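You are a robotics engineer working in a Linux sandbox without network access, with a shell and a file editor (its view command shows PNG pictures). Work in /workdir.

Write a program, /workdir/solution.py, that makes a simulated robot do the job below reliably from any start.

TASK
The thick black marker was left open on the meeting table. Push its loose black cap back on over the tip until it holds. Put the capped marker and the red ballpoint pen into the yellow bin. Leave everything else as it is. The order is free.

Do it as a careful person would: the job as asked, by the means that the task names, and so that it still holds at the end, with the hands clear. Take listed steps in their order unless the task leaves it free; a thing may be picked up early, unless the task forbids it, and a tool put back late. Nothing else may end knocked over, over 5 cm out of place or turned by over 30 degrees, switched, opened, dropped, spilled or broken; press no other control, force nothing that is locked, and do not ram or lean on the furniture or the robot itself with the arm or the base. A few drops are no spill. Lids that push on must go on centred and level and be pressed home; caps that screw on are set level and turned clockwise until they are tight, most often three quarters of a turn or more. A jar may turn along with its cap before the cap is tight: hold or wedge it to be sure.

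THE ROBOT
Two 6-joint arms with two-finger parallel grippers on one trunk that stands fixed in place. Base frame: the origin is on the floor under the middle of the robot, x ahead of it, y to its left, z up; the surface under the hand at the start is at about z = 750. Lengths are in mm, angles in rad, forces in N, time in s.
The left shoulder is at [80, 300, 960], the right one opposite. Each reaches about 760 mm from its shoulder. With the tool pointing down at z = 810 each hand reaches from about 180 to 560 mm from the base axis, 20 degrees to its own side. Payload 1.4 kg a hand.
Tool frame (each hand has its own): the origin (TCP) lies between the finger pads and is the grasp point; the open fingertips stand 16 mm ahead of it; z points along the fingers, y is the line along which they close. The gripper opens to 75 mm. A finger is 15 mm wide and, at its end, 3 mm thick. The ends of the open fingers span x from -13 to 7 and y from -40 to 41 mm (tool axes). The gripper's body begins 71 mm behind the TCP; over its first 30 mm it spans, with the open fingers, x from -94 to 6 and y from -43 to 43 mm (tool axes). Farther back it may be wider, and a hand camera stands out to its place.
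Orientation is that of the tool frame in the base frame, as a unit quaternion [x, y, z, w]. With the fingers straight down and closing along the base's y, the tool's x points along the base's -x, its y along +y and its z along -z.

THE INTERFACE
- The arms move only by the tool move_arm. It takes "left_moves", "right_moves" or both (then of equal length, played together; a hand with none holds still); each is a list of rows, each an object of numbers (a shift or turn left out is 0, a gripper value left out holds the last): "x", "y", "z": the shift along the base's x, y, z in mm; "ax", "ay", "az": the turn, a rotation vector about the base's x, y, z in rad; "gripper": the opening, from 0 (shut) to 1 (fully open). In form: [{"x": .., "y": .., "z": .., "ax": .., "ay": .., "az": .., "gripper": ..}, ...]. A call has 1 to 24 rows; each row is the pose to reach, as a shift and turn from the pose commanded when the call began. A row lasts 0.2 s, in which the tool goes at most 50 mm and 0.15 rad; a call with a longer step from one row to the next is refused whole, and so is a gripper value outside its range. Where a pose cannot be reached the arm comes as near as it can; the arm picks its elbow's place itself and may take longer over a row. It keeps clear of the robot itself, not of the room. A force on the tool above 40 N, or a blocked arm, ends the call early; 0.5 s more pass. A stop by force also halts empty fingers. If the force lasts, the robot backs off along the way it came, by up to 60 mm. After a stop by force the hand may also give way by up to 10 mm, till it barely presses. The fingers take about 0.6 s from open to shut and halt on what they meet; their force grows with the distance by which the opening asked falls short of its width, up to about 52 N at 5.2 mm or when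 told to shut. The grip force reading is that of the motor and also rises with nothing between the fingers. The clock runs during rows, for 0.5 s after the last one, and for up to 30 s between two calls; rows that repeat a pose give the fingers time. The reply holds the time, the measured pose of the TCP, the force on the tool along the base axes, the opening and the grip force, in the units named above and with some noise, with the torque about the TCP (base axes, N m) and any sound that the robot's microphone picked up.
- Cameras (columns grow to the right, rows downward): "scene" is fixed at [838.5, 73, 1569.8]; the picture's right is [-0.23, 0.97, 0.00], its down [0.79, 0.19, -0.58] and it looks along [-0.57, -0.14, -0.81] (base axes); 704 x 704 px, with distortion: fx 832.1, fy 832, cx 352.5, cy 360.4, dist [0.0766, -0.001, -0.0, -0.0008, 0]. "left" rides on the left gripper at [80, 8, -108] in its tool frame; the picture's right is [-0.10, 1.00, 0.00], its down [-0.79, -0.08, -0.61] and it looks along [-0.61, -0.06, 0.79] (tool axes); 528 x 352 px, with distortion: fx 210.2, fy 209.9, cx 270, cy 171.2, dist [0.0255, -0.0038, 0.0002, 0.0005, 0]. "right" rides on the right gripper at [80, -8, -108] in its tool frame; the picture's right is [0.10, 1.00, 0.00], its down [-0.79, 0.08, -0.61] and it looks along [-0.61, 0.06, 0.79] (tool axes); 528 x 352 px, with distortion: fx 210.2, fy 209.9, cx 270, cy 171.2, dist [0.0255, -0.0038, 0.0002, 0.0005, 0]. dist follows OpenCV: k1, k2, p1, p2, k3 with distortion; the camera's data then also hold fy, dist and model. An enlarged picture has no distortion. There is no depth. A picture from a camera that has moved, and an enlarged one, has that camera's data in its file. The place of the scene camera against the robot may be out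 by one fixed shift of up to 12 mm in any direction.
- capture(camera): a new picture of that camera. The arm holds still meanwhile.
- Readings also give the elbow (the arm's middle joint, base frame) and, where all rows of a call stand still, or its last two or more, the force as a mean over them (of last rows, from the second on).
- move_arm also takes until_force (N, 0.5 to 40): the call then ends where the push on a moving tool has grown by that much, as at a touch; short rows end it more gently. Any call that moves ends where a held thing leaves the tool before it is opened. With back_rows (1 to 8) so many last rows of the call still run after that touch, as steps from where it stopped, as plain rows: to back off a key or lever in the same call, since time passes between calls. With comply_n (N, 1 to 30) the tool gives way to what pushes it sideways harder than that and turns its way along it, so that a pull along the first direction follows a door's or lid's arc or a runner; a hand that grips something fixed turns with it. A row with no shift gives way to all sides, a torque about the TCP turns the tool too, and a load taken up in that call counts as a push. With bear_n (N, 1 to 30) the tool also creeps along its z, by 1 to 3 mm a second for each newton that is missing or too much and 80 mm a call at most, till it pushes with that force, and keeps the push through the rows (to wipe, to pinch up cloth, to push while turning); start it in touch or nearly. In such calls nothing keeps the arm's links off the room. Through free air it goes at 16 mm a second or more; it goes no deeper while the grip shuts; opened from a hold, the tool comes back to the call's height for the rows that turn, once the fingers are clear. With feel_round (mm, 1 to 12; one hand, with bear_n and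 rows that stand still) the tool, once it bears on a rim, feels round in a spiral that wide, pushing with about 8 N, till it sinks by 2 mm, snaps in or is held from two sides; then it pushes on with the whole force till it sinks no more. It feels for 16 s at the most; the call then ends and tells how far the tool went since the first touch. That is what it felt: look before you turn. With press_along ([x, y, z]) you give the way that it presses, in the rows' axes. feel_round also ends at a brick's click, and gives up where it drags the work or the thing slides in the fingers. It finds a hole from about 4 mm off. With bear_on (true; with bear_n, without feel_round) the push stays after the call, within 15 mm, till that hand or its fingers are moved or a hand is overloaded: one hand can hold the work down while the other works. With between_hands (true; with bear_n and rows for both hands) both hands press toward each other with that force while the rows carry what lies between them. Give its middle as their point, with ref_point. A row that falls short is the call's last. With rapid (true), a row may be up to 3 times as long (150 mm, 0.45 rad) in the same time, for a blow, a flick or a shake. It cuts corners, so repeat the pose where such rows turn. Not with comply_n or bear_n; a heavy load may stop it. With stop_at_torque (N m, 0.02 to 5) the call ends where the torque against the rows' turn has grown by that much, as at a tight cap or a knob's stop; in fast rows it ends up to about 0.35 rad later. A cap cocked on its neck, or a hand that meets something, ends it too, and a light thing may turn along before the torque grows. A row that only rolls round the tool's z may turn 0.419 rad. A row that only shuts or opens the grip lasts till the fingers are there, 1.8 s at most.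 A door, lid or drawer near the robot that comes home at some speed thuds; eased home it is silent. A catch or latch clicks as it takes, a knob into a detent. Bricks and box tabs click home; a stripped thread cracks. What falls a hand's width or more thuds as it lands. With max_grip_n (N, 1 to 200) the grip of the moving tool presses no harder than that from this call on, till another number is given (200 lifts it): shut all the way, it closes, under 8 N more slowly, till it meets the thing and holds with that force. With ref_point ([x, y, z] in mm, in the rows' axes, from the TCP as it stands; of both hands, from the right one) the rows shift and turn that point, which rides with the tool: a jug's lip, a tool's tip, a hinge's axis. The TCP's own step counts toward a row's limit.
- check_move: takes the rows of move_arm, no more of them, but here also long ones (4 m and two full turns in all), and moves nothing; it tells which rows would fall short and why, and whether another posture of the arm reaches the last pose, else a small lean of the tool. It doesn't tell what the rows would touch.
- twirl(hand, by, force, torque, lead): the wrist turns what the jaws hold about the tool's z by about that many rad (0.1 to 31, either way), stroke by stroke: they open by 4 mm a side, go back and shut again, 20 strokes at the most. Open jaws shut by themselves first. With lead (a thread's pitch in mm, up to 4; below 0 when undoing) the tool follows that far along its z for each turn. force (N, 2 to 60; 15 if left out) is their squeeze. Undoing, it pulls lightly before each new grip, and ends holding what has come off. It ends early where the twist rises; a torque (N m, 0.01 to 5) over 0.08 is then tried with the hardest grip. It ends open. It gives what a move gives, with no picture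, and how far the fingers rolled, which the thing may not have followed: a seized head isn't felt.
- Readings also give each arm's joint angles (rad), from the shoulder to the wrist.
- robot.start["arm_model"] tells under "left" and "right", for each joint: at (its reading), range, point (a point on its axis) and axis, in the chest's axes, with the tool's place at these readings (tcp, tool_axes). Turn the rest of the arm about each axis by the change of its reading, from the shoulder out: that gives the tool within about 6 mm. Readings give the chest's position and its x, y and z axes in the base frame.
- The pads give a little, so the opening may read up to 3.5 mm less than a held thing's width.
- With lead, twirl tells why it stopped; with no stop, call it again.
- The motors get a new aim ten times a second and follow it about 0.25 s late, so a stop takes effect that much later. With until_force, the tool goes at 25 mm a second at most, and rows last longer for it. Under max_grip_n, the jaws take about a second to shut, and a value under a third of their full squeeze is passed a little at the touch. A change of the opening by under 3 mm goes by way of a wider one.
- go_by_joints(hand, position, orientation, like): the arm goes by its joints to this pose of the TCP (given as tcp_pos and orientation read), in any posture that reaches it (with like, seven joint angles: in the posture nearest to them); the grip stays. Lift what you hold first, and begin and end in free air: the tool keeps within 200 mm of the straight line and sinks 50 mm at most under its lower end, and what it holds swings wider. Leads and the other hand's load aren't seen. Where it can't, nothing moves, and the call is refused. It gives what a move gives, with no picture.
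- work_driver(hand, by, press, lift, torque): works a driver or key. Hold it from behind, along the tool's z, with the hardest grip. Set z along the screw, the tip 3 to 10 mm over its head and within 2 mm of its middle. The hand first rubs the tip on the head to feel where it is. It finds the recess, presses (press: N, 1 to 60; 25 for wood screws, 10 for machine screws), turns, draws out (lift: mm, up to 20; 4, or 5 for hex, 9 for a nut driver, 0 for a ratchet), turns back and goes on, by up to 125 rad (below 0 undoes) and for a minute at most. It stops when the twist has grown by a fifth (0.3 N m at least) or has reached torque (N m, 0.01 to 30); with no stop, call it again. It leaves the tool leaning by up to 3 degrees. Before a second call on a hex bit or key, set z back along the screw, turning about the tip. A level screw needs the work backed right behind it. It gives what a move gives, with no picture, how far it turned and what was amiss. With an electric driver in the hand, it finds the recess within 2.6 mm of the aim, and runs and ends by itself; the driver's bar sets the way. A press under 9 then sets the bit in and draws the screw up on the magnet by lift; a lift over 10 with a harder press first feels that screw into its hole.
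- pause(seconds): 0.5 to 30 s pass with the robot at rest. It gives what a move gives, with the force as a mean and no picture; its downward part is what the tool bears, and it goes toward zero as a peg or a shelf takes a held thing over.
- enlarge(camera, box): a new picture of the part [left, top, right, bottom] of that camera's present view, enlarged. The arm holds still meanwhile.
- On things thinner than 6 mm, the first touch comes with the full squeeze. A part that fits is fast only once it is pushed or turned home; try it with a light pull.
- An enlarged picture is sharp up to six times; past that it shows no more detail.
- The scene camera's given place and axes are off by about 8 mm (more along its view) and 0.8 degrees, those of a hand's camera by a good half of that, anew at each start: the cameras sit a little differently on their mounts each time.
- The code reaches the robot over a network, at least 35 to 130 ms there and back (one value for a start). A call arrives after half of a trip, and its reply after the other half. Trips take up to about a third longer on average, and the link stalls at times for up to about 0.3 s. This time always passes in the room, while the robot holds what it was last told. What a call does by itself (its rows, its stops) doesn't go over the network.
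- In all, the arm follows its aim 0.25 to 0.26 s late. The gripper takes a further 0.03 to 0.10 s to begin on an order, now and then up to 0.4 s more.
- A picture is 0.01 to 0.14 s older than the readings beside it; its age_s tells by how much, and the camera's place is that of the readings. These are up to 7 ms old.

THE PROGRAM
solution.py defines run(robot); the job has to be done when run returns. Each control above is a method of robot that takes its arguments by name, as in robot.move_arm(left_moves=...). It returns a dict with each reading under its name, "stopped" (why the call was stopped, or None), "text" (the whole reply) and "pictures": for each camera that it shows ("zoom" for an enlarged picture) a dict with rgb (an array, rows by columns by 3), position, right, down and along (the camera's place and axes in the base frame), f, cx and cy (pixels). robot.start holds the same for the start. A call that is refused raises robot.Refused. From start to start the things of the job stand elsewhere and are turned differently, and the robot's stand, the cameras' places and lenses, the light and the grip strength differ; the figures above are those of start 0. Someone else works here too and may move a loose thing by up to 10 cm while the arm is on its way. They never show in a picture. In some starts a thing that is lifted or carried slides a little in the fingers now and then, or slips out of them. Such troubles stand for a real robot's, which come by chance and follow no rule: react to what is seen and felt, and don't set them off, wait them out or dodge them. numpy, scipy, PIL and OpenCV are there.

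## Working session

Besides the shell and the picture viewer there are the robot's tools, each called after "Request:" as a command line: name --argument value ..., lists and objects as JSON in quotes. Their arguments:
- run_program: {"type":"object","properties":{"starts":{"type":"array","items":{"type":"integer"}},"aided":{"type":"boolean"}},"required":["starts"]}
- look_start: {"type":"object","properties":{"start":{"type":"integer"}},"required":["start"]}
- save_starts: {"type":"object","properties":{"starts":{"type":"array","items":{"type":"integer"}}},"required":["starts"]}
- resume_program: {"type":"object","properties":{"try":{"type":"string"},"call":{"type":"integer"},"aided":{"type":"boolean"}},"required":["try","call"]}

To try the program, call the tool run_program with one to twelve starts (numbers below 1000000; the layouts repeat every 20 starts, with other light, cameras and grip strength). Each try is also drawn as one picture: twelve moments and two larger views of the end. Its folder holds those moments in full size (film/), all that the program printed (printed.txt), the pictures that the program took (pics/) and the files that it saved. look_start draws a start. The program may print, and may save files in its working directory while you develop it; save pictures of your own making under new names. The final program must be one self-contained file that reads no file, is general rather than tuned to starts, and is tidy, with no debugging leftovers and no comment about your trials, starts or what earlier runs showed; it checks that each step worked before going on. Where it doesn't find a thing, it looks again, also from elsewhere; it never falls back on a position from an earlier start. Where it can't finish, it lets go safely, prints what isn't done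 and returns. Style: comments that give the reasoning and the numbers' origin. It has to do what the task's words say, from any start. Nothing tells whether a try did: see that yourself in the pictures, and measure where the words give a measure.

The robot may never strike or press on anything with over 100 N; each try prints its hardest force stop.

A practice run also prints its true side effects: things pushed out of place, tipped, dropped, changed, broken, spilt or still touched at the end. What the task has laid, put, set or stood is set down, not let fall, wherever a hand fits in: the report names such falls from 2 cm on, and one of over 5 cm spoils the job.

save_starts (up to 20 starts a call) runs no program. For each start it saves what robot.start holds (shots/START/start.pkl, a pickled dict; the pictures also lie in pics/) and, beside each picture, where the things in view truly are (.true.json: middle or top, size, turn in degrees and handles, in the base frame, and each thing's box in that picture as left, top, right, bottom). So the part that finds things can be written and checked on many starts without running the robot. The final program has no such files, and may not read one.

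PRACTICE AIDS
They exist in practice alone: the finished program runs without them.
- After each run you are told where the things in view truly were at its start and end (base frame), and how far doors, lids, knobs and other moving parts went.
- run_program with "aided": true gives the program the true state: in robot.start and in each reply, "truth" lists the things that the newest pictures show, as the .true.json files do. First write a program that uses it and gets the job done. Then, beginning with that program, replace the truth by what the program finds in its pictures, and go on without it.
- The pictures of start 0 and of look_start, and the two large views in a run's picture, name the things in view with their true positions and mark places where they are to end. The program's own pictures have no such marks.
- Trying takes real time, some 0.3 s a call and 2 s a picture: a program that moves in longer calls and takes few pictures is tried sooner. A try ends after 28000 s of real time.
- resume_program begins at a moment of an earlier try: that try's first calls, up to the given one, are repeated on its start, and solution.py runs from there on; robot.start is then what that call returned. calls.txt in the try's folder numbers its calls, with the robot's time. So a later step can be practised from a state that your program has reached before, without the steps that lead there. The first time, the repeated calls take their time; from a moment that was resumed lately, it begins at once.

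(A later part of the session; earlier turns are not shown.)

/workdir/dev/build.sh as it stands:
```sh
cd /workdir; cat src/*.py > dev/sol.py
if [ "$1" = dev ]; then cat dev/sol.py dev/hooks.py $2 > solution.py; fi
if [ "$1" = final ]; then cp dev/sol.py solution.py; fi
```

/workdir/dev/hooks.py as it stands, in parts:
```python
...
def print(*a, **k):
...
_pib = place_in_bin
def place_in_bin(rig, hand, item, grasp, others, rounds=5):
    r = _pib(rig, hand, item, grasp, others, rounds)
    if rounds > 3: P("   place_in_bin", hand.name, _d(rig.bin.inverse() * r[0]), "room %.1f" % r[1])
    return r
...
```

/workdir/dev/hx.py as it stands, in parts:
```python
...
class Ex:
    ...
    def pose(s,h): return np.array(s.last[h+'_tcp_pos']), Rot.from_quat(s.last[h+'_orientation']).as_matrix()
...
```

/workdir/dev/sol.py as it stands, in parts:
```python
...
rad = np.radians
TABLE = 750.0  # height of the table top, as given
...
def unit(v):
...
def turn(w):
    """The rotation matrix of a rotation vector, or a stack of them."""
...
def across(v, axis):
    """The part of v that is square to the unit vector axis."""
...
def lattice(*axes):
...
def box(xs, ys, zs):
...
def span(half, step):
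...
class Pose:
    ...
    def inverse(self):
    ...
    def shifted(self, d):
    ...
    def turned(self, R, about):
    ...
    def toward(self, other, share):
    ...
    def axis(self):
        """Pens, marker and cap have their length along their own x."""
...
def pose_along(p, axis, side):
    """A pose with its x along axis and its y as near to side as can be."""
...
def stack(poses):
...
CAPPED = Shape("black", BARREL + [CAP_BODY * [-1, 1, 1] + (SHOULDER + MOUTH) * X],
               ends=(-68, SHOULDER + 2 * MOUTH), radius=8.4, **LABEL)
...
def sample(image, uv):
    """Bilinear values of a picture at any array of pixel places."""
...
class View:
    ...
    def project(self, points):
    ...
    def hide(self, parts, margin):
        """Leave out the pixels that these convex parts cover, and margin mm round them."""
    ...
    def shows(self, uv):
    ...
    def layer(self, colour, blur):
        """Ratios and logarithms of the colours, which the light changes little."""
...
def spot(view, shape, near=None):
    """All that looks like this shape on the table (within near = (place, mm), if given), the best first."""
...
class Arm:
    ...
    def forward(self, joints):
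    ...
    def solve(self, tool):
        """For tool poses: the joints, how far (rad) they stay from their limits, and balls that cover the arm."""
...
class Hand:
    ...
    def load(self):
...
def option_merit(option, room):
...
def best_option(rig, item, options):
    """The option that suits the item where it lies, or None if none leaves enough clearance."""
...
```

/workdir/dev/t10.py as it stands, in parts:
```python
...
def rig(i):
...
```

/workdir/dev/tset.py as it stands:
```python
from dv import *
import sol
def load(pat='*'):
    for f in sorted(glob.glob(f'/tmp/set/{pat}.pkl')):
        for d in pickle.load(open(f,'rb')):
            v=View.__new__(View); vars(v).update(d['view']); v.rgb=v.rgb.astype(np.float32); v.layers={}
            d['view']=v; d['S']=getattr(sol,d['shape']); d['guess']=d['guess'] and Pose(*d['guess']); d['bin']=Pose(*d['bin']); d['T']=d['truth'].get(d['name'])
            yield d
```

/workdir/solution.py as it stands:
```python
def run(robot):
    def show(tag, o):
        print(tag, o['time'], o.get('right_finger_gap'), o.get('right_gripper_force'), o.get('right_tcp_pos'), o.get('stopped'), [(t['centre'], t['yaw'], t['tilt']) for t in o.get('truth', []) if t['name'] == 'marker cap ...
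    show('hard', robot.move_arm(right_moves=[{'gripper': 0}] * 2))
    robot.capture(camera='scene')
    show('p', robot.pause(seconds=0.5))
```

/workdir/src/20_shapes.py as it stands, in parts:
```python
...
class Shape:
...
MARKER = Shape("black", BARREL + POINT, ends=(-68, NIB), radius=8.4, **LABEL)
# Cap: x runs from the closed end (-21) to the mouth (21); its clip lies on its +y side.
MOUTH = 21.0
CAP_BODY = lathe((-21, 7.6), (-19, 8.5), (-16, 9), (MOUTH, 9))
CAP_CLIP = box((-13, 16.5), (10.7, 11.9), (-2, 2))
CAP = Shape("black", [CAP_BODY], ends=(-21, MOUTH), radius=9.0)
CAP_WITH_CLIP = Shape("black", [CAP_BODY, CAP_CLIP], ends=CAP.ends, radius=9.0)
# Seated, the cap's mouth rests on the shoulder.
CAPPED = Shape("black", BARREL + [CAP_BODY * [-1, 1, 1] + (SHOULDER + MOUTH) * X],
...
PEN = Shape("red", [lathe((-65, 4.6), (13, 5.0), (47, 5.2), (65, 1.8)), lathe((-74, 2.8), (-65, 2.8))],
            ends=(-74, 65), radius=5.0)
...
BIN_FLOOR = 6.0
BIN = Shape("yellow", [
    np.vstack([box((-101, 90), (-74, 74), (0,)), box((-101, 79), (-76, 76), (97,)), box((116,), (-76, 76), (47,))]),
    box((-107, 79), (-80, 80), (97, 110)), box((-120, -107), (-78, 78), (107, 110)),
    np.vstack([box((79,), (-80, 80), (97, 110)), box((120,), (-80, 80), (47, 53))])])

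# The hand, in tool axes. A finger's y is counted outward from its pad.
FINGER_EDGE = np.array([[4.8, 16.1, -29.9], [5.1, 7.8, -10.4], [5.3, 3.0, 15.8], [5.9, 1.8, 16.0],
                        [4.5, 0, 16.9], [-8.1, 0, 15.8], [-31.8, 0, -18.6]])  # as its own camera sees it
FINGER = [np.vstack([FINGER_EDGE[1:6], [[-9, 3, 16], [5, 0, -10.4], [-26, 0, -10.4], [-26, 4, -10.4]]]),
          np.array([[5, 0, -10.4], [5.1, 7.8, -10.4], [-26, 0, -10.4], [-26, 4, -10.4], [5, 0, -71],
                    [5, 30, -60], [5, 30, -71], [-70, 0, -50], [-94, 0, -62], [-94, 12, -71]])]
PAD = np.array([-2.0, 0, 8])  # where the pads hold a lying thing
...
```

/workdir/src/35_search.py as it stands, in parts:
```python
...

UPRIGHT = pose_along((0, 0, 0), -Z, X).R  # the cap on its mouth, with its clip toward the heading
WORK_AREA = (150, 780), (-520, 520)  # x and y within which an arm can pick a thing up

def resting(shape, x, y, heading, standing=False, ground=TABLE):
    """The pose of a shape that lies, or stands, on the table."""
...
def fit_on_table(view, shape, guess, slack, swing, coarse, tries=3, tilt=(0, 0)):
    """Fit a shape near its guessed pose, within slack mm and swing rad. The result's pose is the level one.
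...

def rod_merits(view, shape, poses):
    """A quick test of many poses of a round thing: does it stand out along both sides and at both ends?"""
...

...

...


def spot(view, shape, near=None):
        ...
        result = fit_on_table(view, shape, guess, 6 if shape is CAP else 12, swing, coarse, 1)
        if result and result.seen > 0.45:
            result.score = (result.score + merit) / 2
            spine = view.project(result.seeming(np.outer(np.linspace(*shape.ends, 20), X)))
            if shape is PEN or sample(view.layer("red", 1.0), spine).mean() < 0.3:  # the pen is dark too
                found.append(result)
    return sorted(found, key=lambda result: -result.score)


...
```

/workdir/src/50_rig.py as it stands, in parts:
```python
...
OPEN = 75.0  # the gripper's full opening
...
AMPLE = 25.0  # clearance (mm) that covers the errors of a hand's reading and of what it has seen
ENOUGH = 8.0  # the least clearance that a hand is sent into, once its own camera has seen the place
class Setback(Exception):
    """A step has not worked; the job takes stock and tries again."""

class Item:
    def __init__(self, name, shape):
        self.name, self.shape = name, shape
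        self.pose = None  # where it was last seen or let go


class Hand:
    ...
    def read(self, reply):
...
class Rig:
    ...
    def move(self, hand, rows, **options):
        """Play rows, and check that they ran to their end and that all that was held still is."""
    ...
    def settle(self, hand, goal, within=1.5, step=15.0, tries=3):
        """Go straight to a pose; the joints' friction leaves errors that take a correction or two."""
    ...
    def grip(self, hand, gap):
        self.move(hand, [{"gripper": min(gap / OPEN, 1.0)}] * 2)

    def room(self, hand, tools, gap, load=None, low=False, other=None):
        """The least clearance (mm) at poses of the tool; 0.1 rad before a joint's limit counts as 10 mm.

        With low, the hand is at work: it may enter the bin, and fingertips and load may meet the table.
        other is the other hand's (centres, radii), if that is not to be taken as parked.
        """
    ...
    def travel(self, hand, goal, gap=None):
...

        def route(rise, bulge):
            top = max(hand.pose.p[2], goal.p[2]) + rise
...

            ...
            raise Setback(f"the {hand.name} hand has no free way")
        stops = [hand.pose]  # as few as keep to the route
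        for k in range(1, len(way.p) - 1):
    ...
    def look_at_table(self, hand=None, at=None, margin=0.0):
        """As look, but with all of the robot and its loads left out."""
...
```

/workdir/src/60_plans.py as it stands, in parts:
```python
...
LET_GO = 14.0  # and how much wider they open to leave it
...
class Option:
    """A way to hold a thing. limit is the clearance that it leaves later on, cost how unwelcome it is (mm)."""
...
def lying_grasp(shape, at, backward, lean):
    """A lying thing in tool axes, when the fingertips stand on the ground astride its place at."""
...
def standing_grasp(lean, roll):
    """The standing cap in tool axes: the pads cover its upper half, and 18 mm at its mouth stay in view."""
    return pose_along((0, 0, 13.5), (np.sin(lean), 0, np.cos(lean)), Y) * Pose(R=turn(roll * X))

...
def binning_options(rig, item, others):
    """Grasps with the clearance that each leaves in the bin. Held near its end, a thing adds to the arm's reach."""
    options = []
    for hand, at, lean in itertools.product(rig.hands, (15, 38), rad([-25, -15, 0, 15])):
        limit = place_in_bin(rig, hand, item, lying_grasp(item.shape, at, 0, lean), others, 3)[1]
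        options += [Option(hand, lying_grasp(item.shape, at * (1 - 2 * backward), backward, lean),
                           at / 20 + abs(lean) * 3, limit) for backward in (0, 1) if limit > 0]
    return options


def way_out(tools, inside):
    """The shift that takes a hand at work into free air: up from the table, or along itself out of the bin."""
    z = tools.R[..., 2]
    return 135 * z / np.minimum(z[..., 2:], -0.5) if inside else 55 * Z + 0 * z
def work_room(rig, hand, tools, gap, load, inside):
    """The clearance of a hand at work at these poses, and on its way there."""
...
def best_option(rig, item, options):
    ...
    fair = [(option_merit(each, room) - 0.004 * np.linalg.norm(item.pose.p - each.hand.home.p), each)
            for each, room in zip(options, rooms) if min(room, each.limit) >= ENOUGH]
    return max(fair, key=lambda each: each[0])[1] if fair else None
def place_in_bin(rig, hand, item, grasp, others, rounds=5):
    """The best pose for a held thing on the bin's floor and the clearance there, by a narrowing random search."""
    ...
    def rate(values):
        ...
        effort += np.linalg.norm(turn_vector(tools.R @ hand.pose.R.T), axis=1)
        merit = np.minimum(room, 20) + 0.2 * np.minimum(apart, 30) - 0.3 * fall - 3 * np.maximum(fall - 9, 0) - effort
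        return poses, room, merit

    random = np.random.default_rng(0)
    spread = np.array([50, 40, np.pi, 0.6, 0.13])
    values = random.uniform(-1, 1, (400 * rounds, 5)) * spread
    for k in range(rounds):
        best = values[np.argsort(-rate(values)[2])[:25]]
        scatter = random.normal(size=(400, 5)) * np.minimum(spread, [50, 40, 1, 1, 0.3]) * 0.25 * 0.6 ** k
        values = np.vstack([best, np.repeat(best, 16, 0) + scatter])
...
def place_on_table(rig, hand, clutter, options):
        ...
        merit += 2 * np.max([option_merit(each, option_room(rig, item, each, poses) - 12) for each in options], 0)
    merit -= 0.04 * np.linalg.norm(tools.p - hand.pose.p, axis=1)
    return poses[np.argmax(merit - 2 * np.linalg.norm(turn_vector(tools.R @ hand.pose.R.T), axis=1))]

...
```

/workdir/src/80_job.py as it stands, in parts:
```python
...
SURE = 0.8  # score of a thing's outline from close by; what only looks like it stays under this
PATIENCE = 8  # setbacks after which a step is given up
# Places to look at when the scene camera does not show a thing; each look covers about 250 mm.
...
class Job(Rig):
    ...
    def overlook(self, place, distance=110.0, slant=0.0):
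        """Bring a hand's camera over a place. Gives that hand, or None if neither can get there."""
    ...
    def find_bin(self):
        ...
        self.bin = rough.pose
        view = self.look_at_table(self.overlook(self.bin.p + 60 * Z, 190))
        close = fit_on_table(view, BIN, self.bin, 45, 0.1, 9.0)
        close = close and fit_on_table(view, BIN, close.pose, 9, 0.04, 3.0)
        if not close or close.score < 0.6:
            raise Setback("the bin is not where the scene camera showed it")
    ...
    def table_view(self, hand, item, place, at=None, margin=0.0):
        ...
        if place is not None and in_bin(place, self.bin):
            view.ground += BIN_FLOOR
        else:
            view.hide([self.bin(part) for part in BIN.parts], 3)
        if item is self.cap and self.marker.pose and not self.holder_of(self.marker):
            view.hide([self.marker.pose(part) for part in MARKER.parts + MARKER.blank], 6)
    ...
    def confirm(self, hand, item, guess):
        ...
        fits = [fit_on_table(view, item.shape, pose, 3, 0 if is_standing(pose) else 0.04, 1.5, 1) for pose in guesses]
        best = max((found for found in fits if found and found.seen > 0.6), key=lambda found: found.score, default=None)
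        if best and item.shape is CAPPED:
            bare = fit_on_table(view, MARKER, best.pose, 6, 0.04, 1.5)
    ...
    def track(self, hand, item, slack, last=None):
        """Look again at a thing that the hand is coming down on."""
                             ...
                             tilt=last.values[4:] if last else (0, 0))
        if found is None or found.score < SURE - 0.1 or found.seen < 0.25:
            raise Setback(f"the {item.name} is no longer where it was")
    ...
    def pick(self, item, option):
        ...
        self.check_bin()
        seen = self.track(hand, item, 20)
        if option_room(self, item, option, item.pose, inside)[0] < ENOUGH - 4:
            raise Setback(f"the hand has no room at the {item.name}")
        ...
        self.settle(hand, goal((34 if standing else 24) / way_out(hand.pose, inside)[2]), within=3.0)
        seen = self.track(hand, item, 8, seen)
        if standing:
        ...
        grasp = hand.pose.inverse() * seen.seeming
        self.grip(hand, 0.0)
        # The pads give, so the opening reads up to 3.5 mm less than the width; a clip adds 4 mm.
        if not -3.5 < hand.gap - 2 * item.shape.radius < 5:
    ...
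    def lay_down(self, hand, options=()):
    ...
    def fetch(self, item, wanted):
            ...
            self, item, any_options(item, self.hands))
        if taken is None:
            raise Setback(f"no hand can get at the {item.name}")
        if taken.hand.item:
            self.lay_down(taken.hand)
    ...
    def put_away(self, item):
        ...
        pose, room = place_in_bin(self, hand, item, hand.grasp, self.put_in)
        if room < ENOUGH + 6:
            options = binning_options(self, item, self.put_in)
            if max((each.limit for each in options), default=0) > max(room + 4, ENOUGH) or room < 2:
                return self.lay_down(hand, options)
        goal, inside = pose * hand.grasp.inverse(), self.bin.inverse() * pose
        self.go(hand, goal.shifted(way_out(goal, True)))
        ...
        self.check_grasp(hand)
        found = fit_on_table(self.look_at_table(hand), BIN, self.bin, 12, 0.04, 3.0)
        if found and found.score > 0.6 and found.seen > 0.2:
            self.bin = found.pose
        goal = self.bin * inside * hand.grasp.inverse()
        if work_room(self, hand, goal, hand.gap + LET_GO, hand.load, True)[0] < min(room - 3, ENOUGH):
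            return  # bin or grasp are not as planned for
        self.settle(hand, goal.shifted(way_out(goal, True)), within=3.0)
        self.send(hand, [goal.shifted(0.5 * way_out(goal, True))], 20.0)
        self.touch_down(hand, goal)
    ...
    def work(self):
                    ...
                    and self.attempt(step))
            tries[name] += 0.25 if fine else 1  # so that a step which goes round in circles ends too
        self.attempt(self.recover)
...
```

```bash
cd /workdir && cp -r src /tmp/src_before_ctx5 && cat > /tmp/ed.py <<'EOF'
import sys
def ed(path, old, new):
    p='/workdir/src/'+path; s=open(p).read()
    assert s.count(old)==1, (path, s.count(old), old[:60])
    open(p,'w').write(s.replace(old,new))
EOF
cat > /tmp/e1.py <<'EOF'
import sys; sys.path.insert(0,'/tmp')
from ed import ed
# shapes
ed('20_shapes.py','''CAP_CLIP = box((-13, 16.5), (10.7, 11.9), (-2, 2))
''','')
ed('20_shapes.py','''CAP_WITH_CLIP = Shape("black", [CAP_BODY, CAP_CLIP], ends=CAP.ends, radius=9.0)
''','')
ed('20_shapes.py','''# Cap: x runs from the closed end (-21) to the mouth (21); its clip lies on its +y side.''','''# Cap: x runs from the closed end (-21) to the mouth (21). Its thin clip is left out.''')
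ed('20_shapes.py','''    np.vstack([box((79,), (-80, 80), (97, 110)), box((120,), (-80, 80), (47, 53))])])
''','''    np.vstack([box((79,), (-80, 80), (97, 110)), box((120,), (-80, 80), (47, 53))])])
# Its walls, each with the way that its outside faces.
BIN_WALLS = [(-X, box((-107, -101), (-80, 80), (0, 110))),
             (X, np.vstack([box((88,), (-80, 80), (0,)), box((118,), (-80, 80), (47, 53))]))]
BIN_WALLS += [(side * Y, np.array([[x, side * y, z] for y in (74, 80) for x, z in (
    (-107, 0), (-107, 110), (79, 110), (120, 53), (90, 0))])) for side in (-1, 1)]
''')
# search
ed('35_search.py','''UPRIGHT = pose_along((0, 0, 0), -Z, X).R  # the cap on its mouth, with its clip toward the heading
WORK_AREA = (150, 780), (-520, 520)''','''UPRIGHT = pose_along((0, 0, 0), -Z, X).R  # the cap on its mouth
WORK_AREA = (150, 700), (-520, 520)''')
ed('35_search.py','''def rod_merits(view, shape, poses):''','''def fit_bin(view, guess, slack):
    rough = fit_on_table(view, BIN, guess, slack, 0.1, slack / 5)
    return rough and fit_on_table(view, BIN, rough.pose, 9, 0.04, 3.0, tilt=rough.values[4:])


def right_colour(view, shape, found):
    """A shadow or the red pen can have a black thing's outline, but not its colour."""
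    if shape is PEN:
        return True
    spine = np.outer(np.linspace(shape.ends[0] + 3, shape.ends[1] - 3, 14), X)
    red = sample(view.layer("red", 1.0), view.project(found.seeming(spine))).mean()
    inside = view.project(found.seeming((spine + lattice([0], span(4, 4), span(4, 4))[:, None]).reshape(-1, 3)))
    brightness = view.layer("black", 1.0)[..., :1]
    # The darkest third of the cap is at least three times darker than the table; twice is asked for.
    darker = np.median(brightness[view.free > 0]) - np.percentile(sample(brightness, inside[view.shows(inside)]), 33)
    return red < 0.3 and (shape is not CAP or darker > np.log(2.1))


def rod_merits(view, shape, poses):''')
ed('35_search.py','''        if result and result.seen > 0.45:
            result.score = (result.score + merit) / 2
            spine = view.project(result.seeming(np.outer(np.linspace(*shape.ends, 20), X)))
            if shape is PEN or sample(view.layer("red", 1.0), spine).mean() < 0.3:  # the pen is dark too
                found.append(result)
''','''        if result and result.seen > 0.45 and right_colour(view, shape, result):
            result.score = (result.score + merit) / 2
            found.append(result)
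''')
# rig
ed('50_rig.py','''        self.move(hand, [{"gripper": min(gap / OPEN, 1.0)}] * 2)
''','''        self.move(hand, [{"gripper": min(gap / OPEN, 1.0)}] * 2)

    def shut(self, hand):
        """Softly first, so that a round thing settles between the pads rather than shooting out; then firmly."""
        for force in (5, 200):
            self.move(hand, [{"gripper": 0.0}] * 2, max_grip_n=force)
''')
old=open('/workdir/src/50_rig.py').read()
a=old.index("        def route(rise, bulge):"); b=old.index("        stops = [hand.pose]")
ed('50_rig.py',old[a:b],'''        def route(rise, draw, bulge=0.0):
            # An arm near full stretch can only rise if it also draws in toward its shoulder.
            top = max(hand.pose.p[2], goal.p[2]) + rise
            a, b = (end.shifted(max(top - end.p[2], 0) * (Z + draw * unit(across(hand.arm.points[0] - end.p, Z))))
                    for end in (hand.pose, goal))
            first, last = hand.arm.solve(stack([a, b]))[0]
            share = np.linspace(0, 1, 60)[:, None]
            over = hand.arm.forward(first + share * (last - first) + 4 * share * (1 - share) * bulge)
            way = stack([hand.pose.toward(a, k / 8) for k in range(8)] + [over[k] for k in range(60)]
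                        + [b.toward(goal, k / 8) for k in range(1, 9)])
            room = self.room(hand, way, max(hand.gap, gap or 0), hand.load, other=other)
            length = np.linalg.norm(np.diff(way.p, axis=0), axis=1).sum()
            return Route((np.maximum(AMPLE + 5 - room, 0) ** 2).sum() + 0.8 * length, way, room, rise, draw, bulge)

        plain = [route(-100, 0)] + [route(rise, draw) for rise in (0, 30, 60, 100, 150) for draw in (0, 0.8)]
        best = min(plain, key=lambda each: each.cost)
        for k in range(150):  # detours: each one strays at random from the best so far
            if best.room.min() >= min(AMPLE - 10, best.room[0] - 2, best.room[-1] - 2):
                break
            stray = self.random.normal(0, (1.0, 0.3)[k % 2], 8)
            best = min(best, route(best.rise + 40 * stray[0], best.draw + 0.5 * stray[1], best.bulge + 0.25 * stray[2:]),
                       key=lambda each: each.cost)
        if best.room.min() < min(0, best.room[0]) - 2:
            raise Setback(f"the {hand.name} hand has no free way")
        way = best.way
''')
ed('50_rig.py','''class Item:
''','''Route = collections.namedtuple("Route", "cost way room rise draw bulge")


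class Item:
''')
# plans
ed('60_plans.py','''    return pose_along((0, 0, 13.5), (np.sin(lean), 0, np.cos(lean)), Y)''','''    return pose_along((PAD[0], 0, 13.5), (np.sin(lean), 0, np.cos(lean)), Y)''')
old=open('/workdir/src/60_plans.py').read()
a=old.index("    options = []\n    for hand, at, lean"); b=old.index("def way_out")
ed('60_plans.py',old[a:b],'''    options = []
    stations = (15, 38) if item.shape is PEN else (15, 38, 53)  # beyond 45 mm the pen is a cone
    for hand, at, lean in itertools.product(rig.hands, stations, rad([-35, -25, -15, 0, 15])):
        limit = place_in_bin(rig, hand, item, lying_grasp(item.shape, at, 0, lean), others, 3)[1]
        options += [Option(hand, lying_grasp(item.shape, at * (1 - 2 * backward), backward, lean),
                           (at / 28) ** 2 + abs(lean) * 3, limit) for backward in (0, 1)]
    least = np.clip(max(each.limit for each in options) - 2, 0, ENOUGH)
    return [each for each in options if each.limit >= least]


''')
ed('60_plans.py','''            for each, room in zip(options, rooms) if min(room, each.limit) >= ENOUGH]''','''            for each, room in zip(options, rooms) if room >= ENOUGH]''')
ed('60_plans.py','''        merit = np.minimum(room, 20) + 0.2 * np.minimum(apart, 30) - 0.3 * fall - 3 * np.maximum(fall - 9, 0) - effort
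        return poses, room, merit
''','''        merit = np.minimum(room, 20) + 2 * np.minimum(room - ENOUGH, 0) + 0.2 * np.minimum(apart, 30) - effort
        # Coming down by under 20 mm still counts as being set down; more is only for a bin at the limit of reach.
        return poses, room, merit - 0.3 * fall - np.maximum(fall - 9, 0) - 10 * (fall > 15) - 100 * (fall > 30)
''')
ed('60_plans.py','''    spread = np.array([50, 40, np.pi, 0.6, 0.13])
    values = random.uniform(-1, 1, (400 * rounds, 5)) * spread
''','''    spread = np.array([50, 40, np.pi, 0.6, 0.2])
    values = random.uniform(-1, 1, (400 * rounds, 5)) * spread
''')
ed('60_plans.py','''    merit -= 0.04 * np.linalg.norm(tools.p - hand.pose.p, axis=1)
    return poses''','''    merit -= 0.04 * np.linalg.norm(tools.p - hand.pose.p, axis=1) + rig.random.uniform(0, 3, len(merit))
    return poses''')
# job
ed('80_job.py','''PATIENCE = 8  #''','''PATIENCE = 10  #''')
ed('80_job.py','''        view = self.look_at_table(self.overlook(self.bin.p + 60 * Z, 190))
        close = fit_on_table(view, BIN, self.bin, 45, 0.1, 9.0)
        close = close and fit_on_table(view, BIN, close.pose, 9, 0.04, 3.0)
''','''        close = fit_bin(self.look_at_table(self.overlook(self.bin.p + 60 * Z, 190)), self.bin, 45)
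''')
ed('80_job.py','''            view.ground += BIN_FLOOR
''','''            view.ground += BIN_FLOOR
            camera = self.bin.inverse()(view.position)
            view.hide([self.bin(wall) for outward, wall in BIN_WALLS if camera @ outward > (wall @ outward).min()], 2)
''')
ed('80_job.py','''        best = max((found for found in fits if found and found.seen > 0.6), key=lambda found: found.score, default=None)
''','''        best = max((found for found in fits if found and found.seen > 0.55 and right_colour(view, item.shape, found)),
                   key=lambda found: found.score, default=None)
''')
ed('80_job.py','''found.score < SURE - 0.1 or found.seen < 0.25''','''found.score < SURE - 0.14 or found.seen < 0.25''')
ed('80_job.py','''        seen = self.track(hand, item, 20)
''','''        seen = self.track(hand, item, 35)  # the two hands' readings of one place differ by up to 30 mm
''')
ed('80_job.py','''self.track(hand, item, 8, seen)''','''self.track(hand, item, 10, seen)''')
ed('80_job.py','''        self.grip(hand, 0.0)
''','''        self.shut(hand)
''')
ed('80_job.py','''        if taken is None:
            raise Setback(f"no hand can get at the {item.name}")
''','''        if taken is None:
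            raise Setback(f"no hand can get at the {item.name}")
''')
ed('80_job.py','''        if room < ENOUGH + 6:
            options = binning_options(self, item, self.put_in)
            if max((each.limit for each in options), default=0) > max(room + 4, ENOUGH) or room < 2:
                return self.lay_down(hand, options)
''','''        if room < max(ENOUGH + 2 - 3 * item.regrasps, 2):
            options = binning_options(self, item, self.put_in)
            if max((each.limit for each in options), default=0) > room + 3 or room < 2:
                item.regrasps += 1
                return self.lay_down(hand, options)
''')
ed('80_job.py','''        found = fit_on_table(self.look_at_table(hand), BIN, self.bin, 12, 0.04, 3.0)
        if found and found.score > 0.6 and found.seen > 0.2:
            self.bin = found.pose
        goal = self.bin * inside * hand.grasp.inverse()
        if work_room(self, hand, goal, hand.gap + LET_GO, hand.load, True)[0] < min(room - 3, ENOUGH):
            return  # bin or grasp are not as planned for
        self.settle(hand, goal.shifted(way_out(goal, True)), within=3.0)
''','''        # What counts is where the bin lies, and how it seems to lean, as this hand has it.
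        found, tilt = fit_bin(self.look_at_table(hand), self.bin, 30), np.zeros(2)
        if found and found.score > 0.6 and found.seen > 0.2:
            self.bin, tilt = found.pose, found.values[4:]
        goal = self.bin * inside * hand.grasp.inverse()
        if work_room(self, hand, goal, hand.gap + LET_GO, hand.load, True)[0] < min(room - 3, ENOUGH):
            return  # bin or grasp are not as planned for
        goal = goal.turned(turn((*tilt, 0)), goal.p)
        self.settle(hand, goal.shifted(way_out(goal, True)), within=3.0)
''')
ed('80_job.py','''tries[name] += 0.25 if fine else 1''','''tries[name] += 0.4 if fine else 1''')
ed('50_rig.py','''        self.pose = None  # where it was last seen or let go
''','''        self.pose = None  # where it was last seen or let go
        self.regrasps = 0  # how often it has been laid down to get a better hold for the bin
''')
EOF
python3 /tmp/e1.py && bash dev/build.sh && cat dev/dv.py | head -20; cat dev/t20.py
```

```text
from sol import *
import pickle,glob,json
def G(im,gm=0.55): return np.ascontiguousarray((255*(np.asarray(im)/255.)**gm).astype(np.uint8))
def draw(im,view,shape,pose,col=(255,0,0),sp=1.5):
    P,n=outline(view,shape,pose,sp); uv=view.project(pose(P))
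    for u,ok in zip(uv,view.shows(uv)):
        if abs(u).max()<5000: cv2.circle(im,(int(round(u[0])),int(round(u[1]))),0 if im.shape[1]<600 and view.scale(pose.p)<3 else 1,col if ok else (0,0,255),-1)
def save(ims,cols,w=None,out='/workdir/pics/a.png'):
    w=w or ims[0].shape[1]; ims=[cv2.resize(i,(w,int(i.shape[0]*w/i.shape[1])),interpolation=cv2.INTER_AREA) for i in ims]; rows=[]
    for k in range(0,len(ims),cols):
        r=ims[k:k+cols]; h=max(i.shape[0] for i in r); R=np.zeros((h,w*cols,3),np.uint8)
        for j,i in enumerate(r): R[:i.shape[0],j*w:(j+1)*w]=i
        rows.append(R)
    cv2.imwrite(out,np.vstack(rows)[...,::-1])
def loadpic(f):
    p=json.load(open(f[:-4]+'.json')); p['rgb']=cv2.imread(f)[...,::-1]; return p
def toolpose(pic,h):
    A=np.array([pic[k] for k in ('right','down','along')]); R=Rotation.from_matrix(A.T@np.array(CAMERA_AXES[h])).as_matrix()
    return Pose(np.array(pic['position'])-R@CAMERA_AT[h],R)
from t10 import *
import sys
def search(g,hand,shape,grasp,maxfall,rounds=4):
    def rate(values):
        x, y, heading, tip, slope, hover = values.T
        R = turn_about(Z, heading) @ turn_about(Y, slope) @ turn_about(X, tip)
        fall = np.maximum(70 * np.abs(np.sin(slope)), 11 * np.abs(tip))+np.abs(hover)
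        poses = g.bin * Pose(np.column_stack([x, y, BIN_FLOOR + shape.radius + fall]), R)
        tools = poses * grasp.inverse()
        room = work_room(g, hand, tools, 2 * shape.radius + LET_GO, (shape, grasp), True)
        return room-3*np.maximum(fall-maxfall,0),room,fall,tools
    random=np.random.default_rng(0); spread=np.array([50,40,np.pi,0.7,maxfall/70,maxfall/2])
    values=random.uniform(-1,1,(2000,6))*spread
    for k in range(rounds):
        best=values[np.argsort(-rate(values)[0])[:25]]
        values=np.vstack([best,np.repeat(best,16,0)+random.normal(size=(400,6))*np.minimum(spread,[50,40,1,1,.3,10])*.25*.6**k])
    m,room,fall,tools=rate(values); k=m.argmax(); return m[k],values[k],tools[k]
for i,dx in ((1,0),(3,0),(10,22),(3,40)):
    g,th=rig(i); g.bin=g.bin.shifted(dx*X); print('layout',i,g.bin.p)
    for mf in (9,17,40):
        res=[]
        for h in g.hands:
            if h.name=='left' and g.bin.p[1]<-80: continue
            for at in (15,38,55):
                for lean in (-35,-25,-15,0,15,28):
                    m,v,T=search(g,h,CAPPED,lying_grasp(CAPPED,at,0,rad(lean)),mf); res.append((m,h.name[0],at,lean,v,T))
        res.sort(key=lambda r:-r[0])
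        print('  fall',mf,' | '.join('%.0f %s at%d ln%d'%r[:4] for r in res[:6]))
        r=res[0]; print('       ',r[4][:2].round(),np.degrees(r[4][2:5]).round(),r[4][5].round(),r[5].p.round())
```

```bash
cd /workdir && cat > /tmp/e2.py <<'EOF'
import sys; sys.path.insert(0,'/tmp')
from ed import ed
old=open('/workdir/src/35_search.py').read()
a=old.index("    spine = np.outer(np.linspace(shape.ends[0] + 3"); b=old.index("def rod_merits")
ed('35_search.py',old[a:b],'''    body = view.project(found.seeming(lattice(np.linspace(*shape.ends, 16)[1:-1], span(4, 4), span(4, 4))))
    body = body[view.shows(body)]
    if len(body) == 0 or sample(view.layer("red", 1.0), body).mean() > 0.25:
        return False
    # The darkest third of the cap is at least three times darker than the table; twice is asked for.
    brightness = view.layer("black", 1.0)
    darker = np.median(brightness[view.free > 0, 0]) - np.percentile(sample(brightness, body)[:, 0], 33)
    return shape is not CAP or darker > np.log(2.1)


''')
EOF
python3 /tmp/e2.py && bash dev/build.sh && cd dev && cat > t24.py <<'EOF'
from t10 import *
import sys
for i in range(int(sys.argv[1]),20,2):
    g,th=rig(i); t0=time.time(); out=[]
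    for dx in (0,25):
        g.bin=g.bin.shifted(dx*X)
        pen=Item('pen',PEN); cd=Item('cd',CAPPED); pen.pose=resting(PEN,*th['ballpoint pen']['centre'][:2],rad(19.5))
        others=[]
        for it in (pen,cd):
            ops=binning_options(g,it,others)
            o=best_option(g,it,ops) if it is pen else None
            tag='' if o or it is cd else '*'
            o=o or max(ops,key=lambda o:option_merit(o,40),default=None)
            if o is None: out.append('NONE'); continue
            P,r=place_in_bin(g,o.hand,it,o.grasp,others); T=P*o.grasp.inverse()
            at=-(o.grasp.inverse()(PAD))[0]
            out.append('%s%s at%3d ln%3d lim%3d room%3d fall%3d'%(tag,o.hand.name[0],abs(at),np.degrees(np.arcsin(o.grasp.axis[2]*np.sign(o.grasp.axis[0]))),o.limit,r,P.p[2]-TABLE-6-it.shape.radius))
            if it is pen: pen2=Item('p',PEN); pen2.pose=P; others=[pen2]
    print(i,' | '.join(out),'%.0fs'%(time.time()-t0),flush=True)
EOF
(OMP_NUM_THREADS=1 python3 t24.py 0 > /tmp/a0 &  OMP_NUM_THREADS=1 python3 t24.py 1 > /tmp/a1; wait); sort -n /tmp/a0 /tmp/a1
```

```text
0 r at 14 ln-35 lim 20 room 19 fall  3 | r at 14 ln-25 lim 19 room 19 fall  8 | r at 38 ln-35 lim 21 room 20 fall  1 | r at 14 ln-35 lim 18 room 19 fall  4 11s
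1 r at 38 ln  0 lim  9 room  6 fall  7 | r at 52 ln-25 lim 10 room 11 fall  6 | r at 38 ln-25 lim  8 room  8 fall  9 | r at 38 ln-35 lim  5 room  6 fall 14 8s
2 r at 38 ln  0 lim 18 room 19 fall  4 | r at 15 ln-14 lim 17 room 18 fall  6 | r at 38 ln  0 lim 17 room 18 fall  3 | r at 38 ln  0 lim 17 room 16 fall  4 8s
3 r at 37 ln-14 lim 12 room 11 fall  4 | r at 38 ln  0 lim  8 room  8 fall  4 | r at 38 ln-25 lim  8 room  9 fall  9 | r at 14 ln-35 lim  6 room  0 fall  1 7s
4 r at 14 ln-25 lim 19 room 20 fall  2 | r at 14 ln-35 lim 20 room 19 fall  4 | r at 14 ln-25 lim 18 room 18 fall  3 | r at 14 ln-25 lim 16 room 17 fall  3 8s
5 r at 15 ln-14 lim 12 room 10 fall  8 | r at 38 ln  0 lim 12 room  9 fall  3 | r at 37 ln-14 lim 10 room  9 fall  5 | r at 53 ln-14 lim  8 room  6 fall  3 7s
6 r at 15 ln  0 lim 13 room 16 fall  7 | l at 14 ln-35 lim 16 room 17 fall  2 | l at 14 ln-35 lim 15 room 15 fall  4 | l at 52 ln-35 lim 17 room 16 fall  1 9s
7 r at 37 ln-14 lim 17 room 15 fall  8 | l at 53 ln-14 lim 14 room 15 fall  6 | r at 37 ln-14 lim 17 room 15 fall  9 | l at 53 ln-14 lim 11 room 13 fall  6 11s
8 r at 15 ln  0 lim 15 room 16 fall  5 | r at 38 ln-14 lim 15 room 15 fall  4 | r at 37 ln-14 lim 10 room 12 fall  8 | r at 14 ln-25 lim 11 room 10 fall  9 6s
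9 r at 14 ln-25 lim 21 room 20 fall  2 | r at 14 ln-35 lim 20 room 20 fall  3 | r at 15 ln-14 lim 21 room 20 fall  3 | r at 15 ln-14 lim 19 room 19 fall  0 14s
10 r at 38 ln-25 lim 14 room 11 fall  8 | l at 52 ln-25 lim 15 room 12 fall  9 | r at 37 ln-14 lim 13 room 11 fall  8 | r at 53 ln  0 lim 10 room 10 fall  7 10s
11 r at 37 ln-14 lim 18 room 19 fall 10 | r at 15 ln-14 lim 12 room 10 fall 10 | r at 37 ln-14 lim 16 room 15 fall  8 | l at 53 ln-14 lim 12 room 12 fall  5 10s
12 r at 38 ln  0 lim 18 room 17 fall  3 | r at 53 ln  0 lim 18 room 17 fall  2 | r at 37 ln-14 lim 17 room 17 fall  9 | r at 38 ln-14 lim 14 room 13 fall  6 7s
13 r at 14 ln-25 lim 21 room 19 fall  2 | r at 15 ln  0 lim 19 room 19 fall  6 | r at 15 ln  0 lim 19 room 19 fall  7 | r at 15 ln  0 lim 19 room 19 fall  8 6s
14 r at 37 ln-14 lim 17 room 17 fall  9 | r at 53 ln  0 lim 16 room 15 fall  8 | r at 37 ln-14 lim 15 room 14 fall  8 | r at 38 ln-25 lim 10 room 10 fall  8 6s
15 r at 38 ln  0 lim 14 room 10 fall  4 | r at 38 ln-25 lim 14 room  9 fall  9 | r at 37 ln-14 lim 13 room 12 fall  6 | r at 38 ln  0 lim 10 room  9 fall  8 7s
16 r at 14 ln-35 lim 20 room 20 fall  4 | r at 14 ln-25 lim 19 room 19 fall  5 | r at 14 ln-25 lim 17 room 17 fall  3 | r at 14 ln-25 lim 17 room 15 fall  3 8s
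17 r at 14 ln-25 lim 21 room 20 fall  3 | r at 14 ln-35 lim 20 room 20 fall  3 | r at 14 ln-25 lim 20 room 20 fall  3 | l at 14 ln-25 lim 19 room 19 fall  1 13s
18 r at 37 ln-14 lim 18 room 15 fall  8 | r at 53 ln  0 lim 14 room 14 fall  9 | r at 37 ln-14 lim 15 room 12 fall  5 | r at 38 ln-14 lim  9 room  9 fall  2 8s
19 r at 15 ln-14 lim 20 room 20 fall  2 | r at 14 ln-35 lim 20 room 20 fall  3 | r at 14 ln-25 lim 19 room 20 fall  2 | r at 15 ln-14 lim 18 room 18 fall  3 13s
```

```bash
cd /workdir/dev && cat > t25.py <<'EOF'
from tset import *
import sol
rows=[]
orig=sol.right_colour; sol.right_colour=lambda *a: True
for d in load():
    if d['kind']=='track' or d['shape']=='PEN': continue
    v,S,g=d['view'],d['S'],d['guess']
    for f in spot(v,S,(g.p,40) if d['kind']=='confirm' else None)[:3]:
        e=np.linalg.norm(f.pose.p[:2]-d['T']['centre'][:2])
        body=v.project(f.seeming(lattice(np.linspace(*S.ends,16)[1:-1],span(4,4),span(4,4)))); body=body[v.shows(body)]
        red=sample(v.layer('red',1.0),body).mean() if len(body) else 9
        ep=np.linalg.norm(f.pose.p[:2]-d['truth']['pen']['centre'][:2]) if 'pen' in d['truth'] else 999
        rows.append((d['run'],d['n'],d['shape'],d['kind'],e,f.score,red,orig(v,S,f),ep))
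for r in rows:
    if r[4]<25 and (not r[7] or r[6]>0.15): print('POS',r[:4],np.round(r[4:7],2),r[7])
    if r[4]>50 and r[7] and r[5]>0.64: print('NEG',r[:4],np.round(r[4:7],2),int(r[8]))
print(len(rows),sum(r[4]<25 for r in rows))
EOF
time python3 t25.py
```

```text
NEG ('010_start0', 38, 'MARKER', 'likely_places') [1.6641e+02 7.5000e-01 1.0000e-02] 999
NEG ('010_start0', 38, 'MARKER', 'likely_places') [1.9827e+02 6.8000e-01 3.0000e-02] 999
NEG ('010_start0', 76, 'CAP', 'find') [279.78   0.81   0.  ] 999
NEG ('010_start2', 37, 'MARKER', 'likely_places') [1.6533e+02 6.8000e-01 3.0000e-02] 999
NEG ('010_start2', 37, 'MARKER', 'likely_places') [1.9127e+02 6.7000e-01 3.0000e-02] 999
NEG ('010_start5', 36, 'MARKER', 'likely_places') [6.74e+01 7.10e-01 3.00e-02] 999
NEG ('010_start5', 36, 'MARKER', 'likely_places') [1.5794e+02 6.6000e-01 1.0000e-02] 999
NEG ('010_start6', 50, 'MARKER', 'likely_places') [426.44   0.72   0.  ] 999
NEG ('010_start6', 86, 'CAP', 'likely_places') [385.05   0.77   0.  ] 999
NEG ('010_start6', 124, 'CAP', 'likely_places') [385.05   0.77   0.  ] 999
NEG ('011_start1', 45, 'MARKER', 'likely_places') [1.59e+02 6.80e-01 1.00e-02] 999
NEG ('011_start10', 64, 'MARKER', 'likely_places') [148.97   0.67   0.  ] 999
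NEG ('011_start11', 39, 'MARKER', 'likely_places') [1.6976e+02 6.8000e-01 1.0000e-02] 999
NEG ('011_start11', 39, 'MARKER', 'likely_places') [428.83   0.66   0.  ] 999
NEG ('011_start3', 128, 'CAP', 'find') [473.38   0.78   0.  ] 999
NEG ('011_start3', 130, 'CAP', 'find') [3.2242e+02 6.8000e-01 1.0000e-02] 999
NEG ('011_start3', 132, 'CAP', 'find') [426.66   0.68   0.  ] 999
NEG ('011_start3', 134, 'CAP', 'find') [264.52   0.65   0.  ] 999
NEG ('011_start3', 136, 'CAP', 'find') [396.11   0.83   0.  ] 999
NEG ('011_start3', 143, 'CAP', 'find') [631.85   0.75   0.  ] 999
NEG ('011_start3', 144, 'CAP', 'confirm') [633.36   0.7    0.  ] 999
NEG ('011_start4', 37, 'MARKER', 'likely_places') [1.6952e+02 6.9000e-01 1.0000e-02] 999
NEG ('011_start4', 145, 'CAPPED', 'confirm') [64.42  0.66  0.  ] 999
NEG ('011_start7', 37, 'MARKER', 'likely_places') [1.6633e+02 7.1000e-01 1.0000e-02] 999
NEG ('011_start7', 37, 'MARKER', 'likely_places') [178.51   0.64   0.  ] 999
NEG ('011_start7', 73, 'CAP', 'likely_places') [3.6018e+02 8.5000e-01 3.0000e-02] 999
NEG ('011_start7', 73, 'CAP', 'likely_places') [3.6524e+02 7.9000e-01 6.0000e-02] 999
NEG ('011_start7', 73, 'CAP', 'likely_places') [2.7311e+02 7.1000e-01 1.0000e-02] 999
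NEG ('011_start8', 44, 'MARKER', 'likely_places') [171.6    0.73   0.  ] 999
NEG ('011_start8', 44, 'MARKER', 'likely_places') [182.86   0.66   0.  ] 999
NEG ('011_start9', 34, 'MARKER', 'likely_places') [1.6385e+02 6.7000e-01 2.0000e-02] 999
421 233
real	0m42.278s
user	0m55.628s
sys	0m0.919s
```

```bash
cd /workdir && cat > /tmp/e3.py <<'EOF'
import sys; sys.path.insert(0,'/tmp')
from ed import ed
ed('60_plans.py','others, rounds=5):','others, rounds=12):')
ed('60_plans.py','* 0.25 * 0.6 ** k','* 0.3 * 0.1 ** (k / rounds)')
ed('60_plans.py','others, 3)[1]','others, 4)[1]')
EOF
python3 /tmp/e3.py && sed -i 's/rounds=5):/rounds=12):/; s/if rounds > 3:/if rounds > 4:/' dev/hooks.py && bash dev/build.sh && cd dev && (OMP_NUM_THREADS=1 python3 t24.py 0 > /tmp/a0 &  OMP_NUM_THREADS=1 python3 t24.py 1 > /tmp/a1; wait); sort -n /tmp/a0 /tmp/a1
```

```text
0 r at 15 ln-14 lim 20 room 20 fall  8 | r at 14 ln-35 lim 19 room 19 fall  2 | r at 14 ln-35 lim 20 room 19 fall  3 | r at 14 ln-25 lim 17 room 17 fall  5 13s
1 r at 37 ln-14 lim 11 room 10 fall  4 | r at 52 ln-25 lim  9 room 10 fall  7 | r at 38 ln 14 lim  8 room  6 fall  5 | r at 38 ln-35 lim  7 room  8 fall 12 9s
2 r at 38 ln  0 lim 20 room 20 fall  4 | r at 15 ln  0 lim 17 room 18 fall  5 | r at 37 ln-14 lim 20 room 19 fall  9 | r at 15 ln-14 lim 17 room 19 fall  8 10s
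3 r at 37 ln-14 lim 13 room 12 fall  5 | r at 38 ln-25 lim 10 room 10 fall  8 | r at 38 ln-35 lim  8 room 10 fall 12 | r at 53 ln-14 lim  8 room  7 fall  4 8s
4 r at 14 ln-25 lim 20 room 20 fall  2 | r at 14 ln-25 lim 19 room 20 fall  2 | r at 14 ln-25 lim 19 room 19 fall  5 | r at 14 ln-35 lim 19 room 18 fall  3 10s
5 r at 37 ln-14 lim 15 room 16 fall  9 | r at 53 ln-14 lim 14 room  8 fall  2 | r at 38 ln-35 lim 11 room  8 fall 13 | r at 38 ln 14 lim  8 room  9 fall  5 7s
6 r at 15 ln  0 lim 16 room 16 fall  6 | l at 38 ln-35 lim 18 room 20 fall  2 | l at 14 ln-35 lim 16 room 15 fall  4 | l at 52 ln-25 lim 17 room 17 fall  8 12s
7 r at 37 ln-14 lim 16 room 16 fall  9 | r at 53 ln  0 lim 15 room 15 fall  6 | r at 37 ln-14 lim 16 room 14 fall  8 | r at 53 ln  0 lim 11 room 12 fall  8 12s
8 r at 15 ln-14 lim 17 room 17 fall  4 | r at 15 ln  0 lim 15 room 16 fall  4 | r at 15 ln-14 lim 10 room 11 fall  5 | r at 15 ln  0 lim  9 room 10 fall  5 13s
9 r at 15 ln-14 lim 20 room 20 fall  2 | r at 15 ln-14 lim 19 room 20 fall  1 | r at 15 ln-14 lim 21 room 20 fall  2 | r at 15 ln 14 lim 19 room 19 fall  0 19s
10 r at 38 ln-25 lim 13 room 12 fall  8 | r at 53 ln  0 lim 13 room 14 fall  5 | r at 37 ln-14 lim 13 room 12 fall  6 | r at 38 ln-14 lim  8 room 10 fall  5 13s
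11 r at 38 ln  0 lim 17 room 15 fall  3 | r at 15 ln-14 lim 15 room  9 fall  9 | r at 37 ln-14 lim 16 room 16 fall  9 | r at 53 ln  0 lim 14 room 15 fall  4 13s
12 r at 15 ln-14 lim 19 room 19 fall 13 | r at 53 ln  0 lim 17 room 17 fall  1 | r at 37 ln-14 lim 19 room 18 fall  9 | r at 15 ln-14 lim 14 room 13 fall  8 11s
13 r at 15 ln  0 lim 20 room 20 fall  6 | r at 15 ln  0 lim 18 room 19 fall  6 | r at 15 ln  0 lim 19 room 20 fall  7 | r at 14 ln-25 lim 19 room 18 fall  2 12s
14 r at 37 ln-14 lim 17 room 17 fall  9 | r at 53 ln  0 lim 15 room 16 fall  8 | r at 37 ln-14 lim 16 room 15 fall  7 | r at 38 ln  0 lim 10 room 10 fall  3 11s
15 r at 37 ln-14 lim 16 room 15 fall  8 | r at 53 ln  0 lim 15 room 15 fall  9 | r at 38 ln-25 lim 16 room 12 fall  8 | r at 53 ln-14 lim 13 room 13 fall  5 12s
16 r at 14 ln-25 lim 20 room 20 fall  2 | r at 15 ln 14 lim 19 room 20 fall  4 | r at 14 ln-25 lim 18 room 18 fall  3 | r at 15 ln 14 lim 16 room 18 fall  3 16s
17 r at 14 ln-25 lim 20 room 20 fall  2 | l at 14 ln-25 lim 20 room 19 fall  1 | r at 14 ln-25 lim 21 room 20 fall  2 | l at 14 ln-25 lim 21 room 20 fall  1 17s
18 r at 37 ln-14 lim 17 room 16 fall  9 | r at 53 ln  0 lim 14 room 14 fall  8 | r at 37 ln-14 lim 15 room 14 fall  7 | r at 53 ln  0 lim 12 room 10 fall  8 15s
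19 r at 15 ln-14 lim 20 room 20 fall  2 | l at 15 ln 14 lim 19 room 19 fall  8 | r at 14 ln-25 lim 20 room 20 fall  2 | l at 38 ln  0 lim 19 room 17 fall  2 17s
```

```bash
cd /workdir && sed -i 's/0.2 \* np.minimum(apart, 30)/0.13 * np.minimum(apart, 30)/' src/60_plans.py && sed -i 's/^_wrap(Rig, "grip", .*/&\n_wrap(Rig, "shut", lambda s, r, h: "%s %.1f" % (h.name, h.gap), False)/' dev/hooks.py && bash dev/build.sh dev && python3 -c "import solution" ; rm -f log.txt
```

```text
(no output)
```

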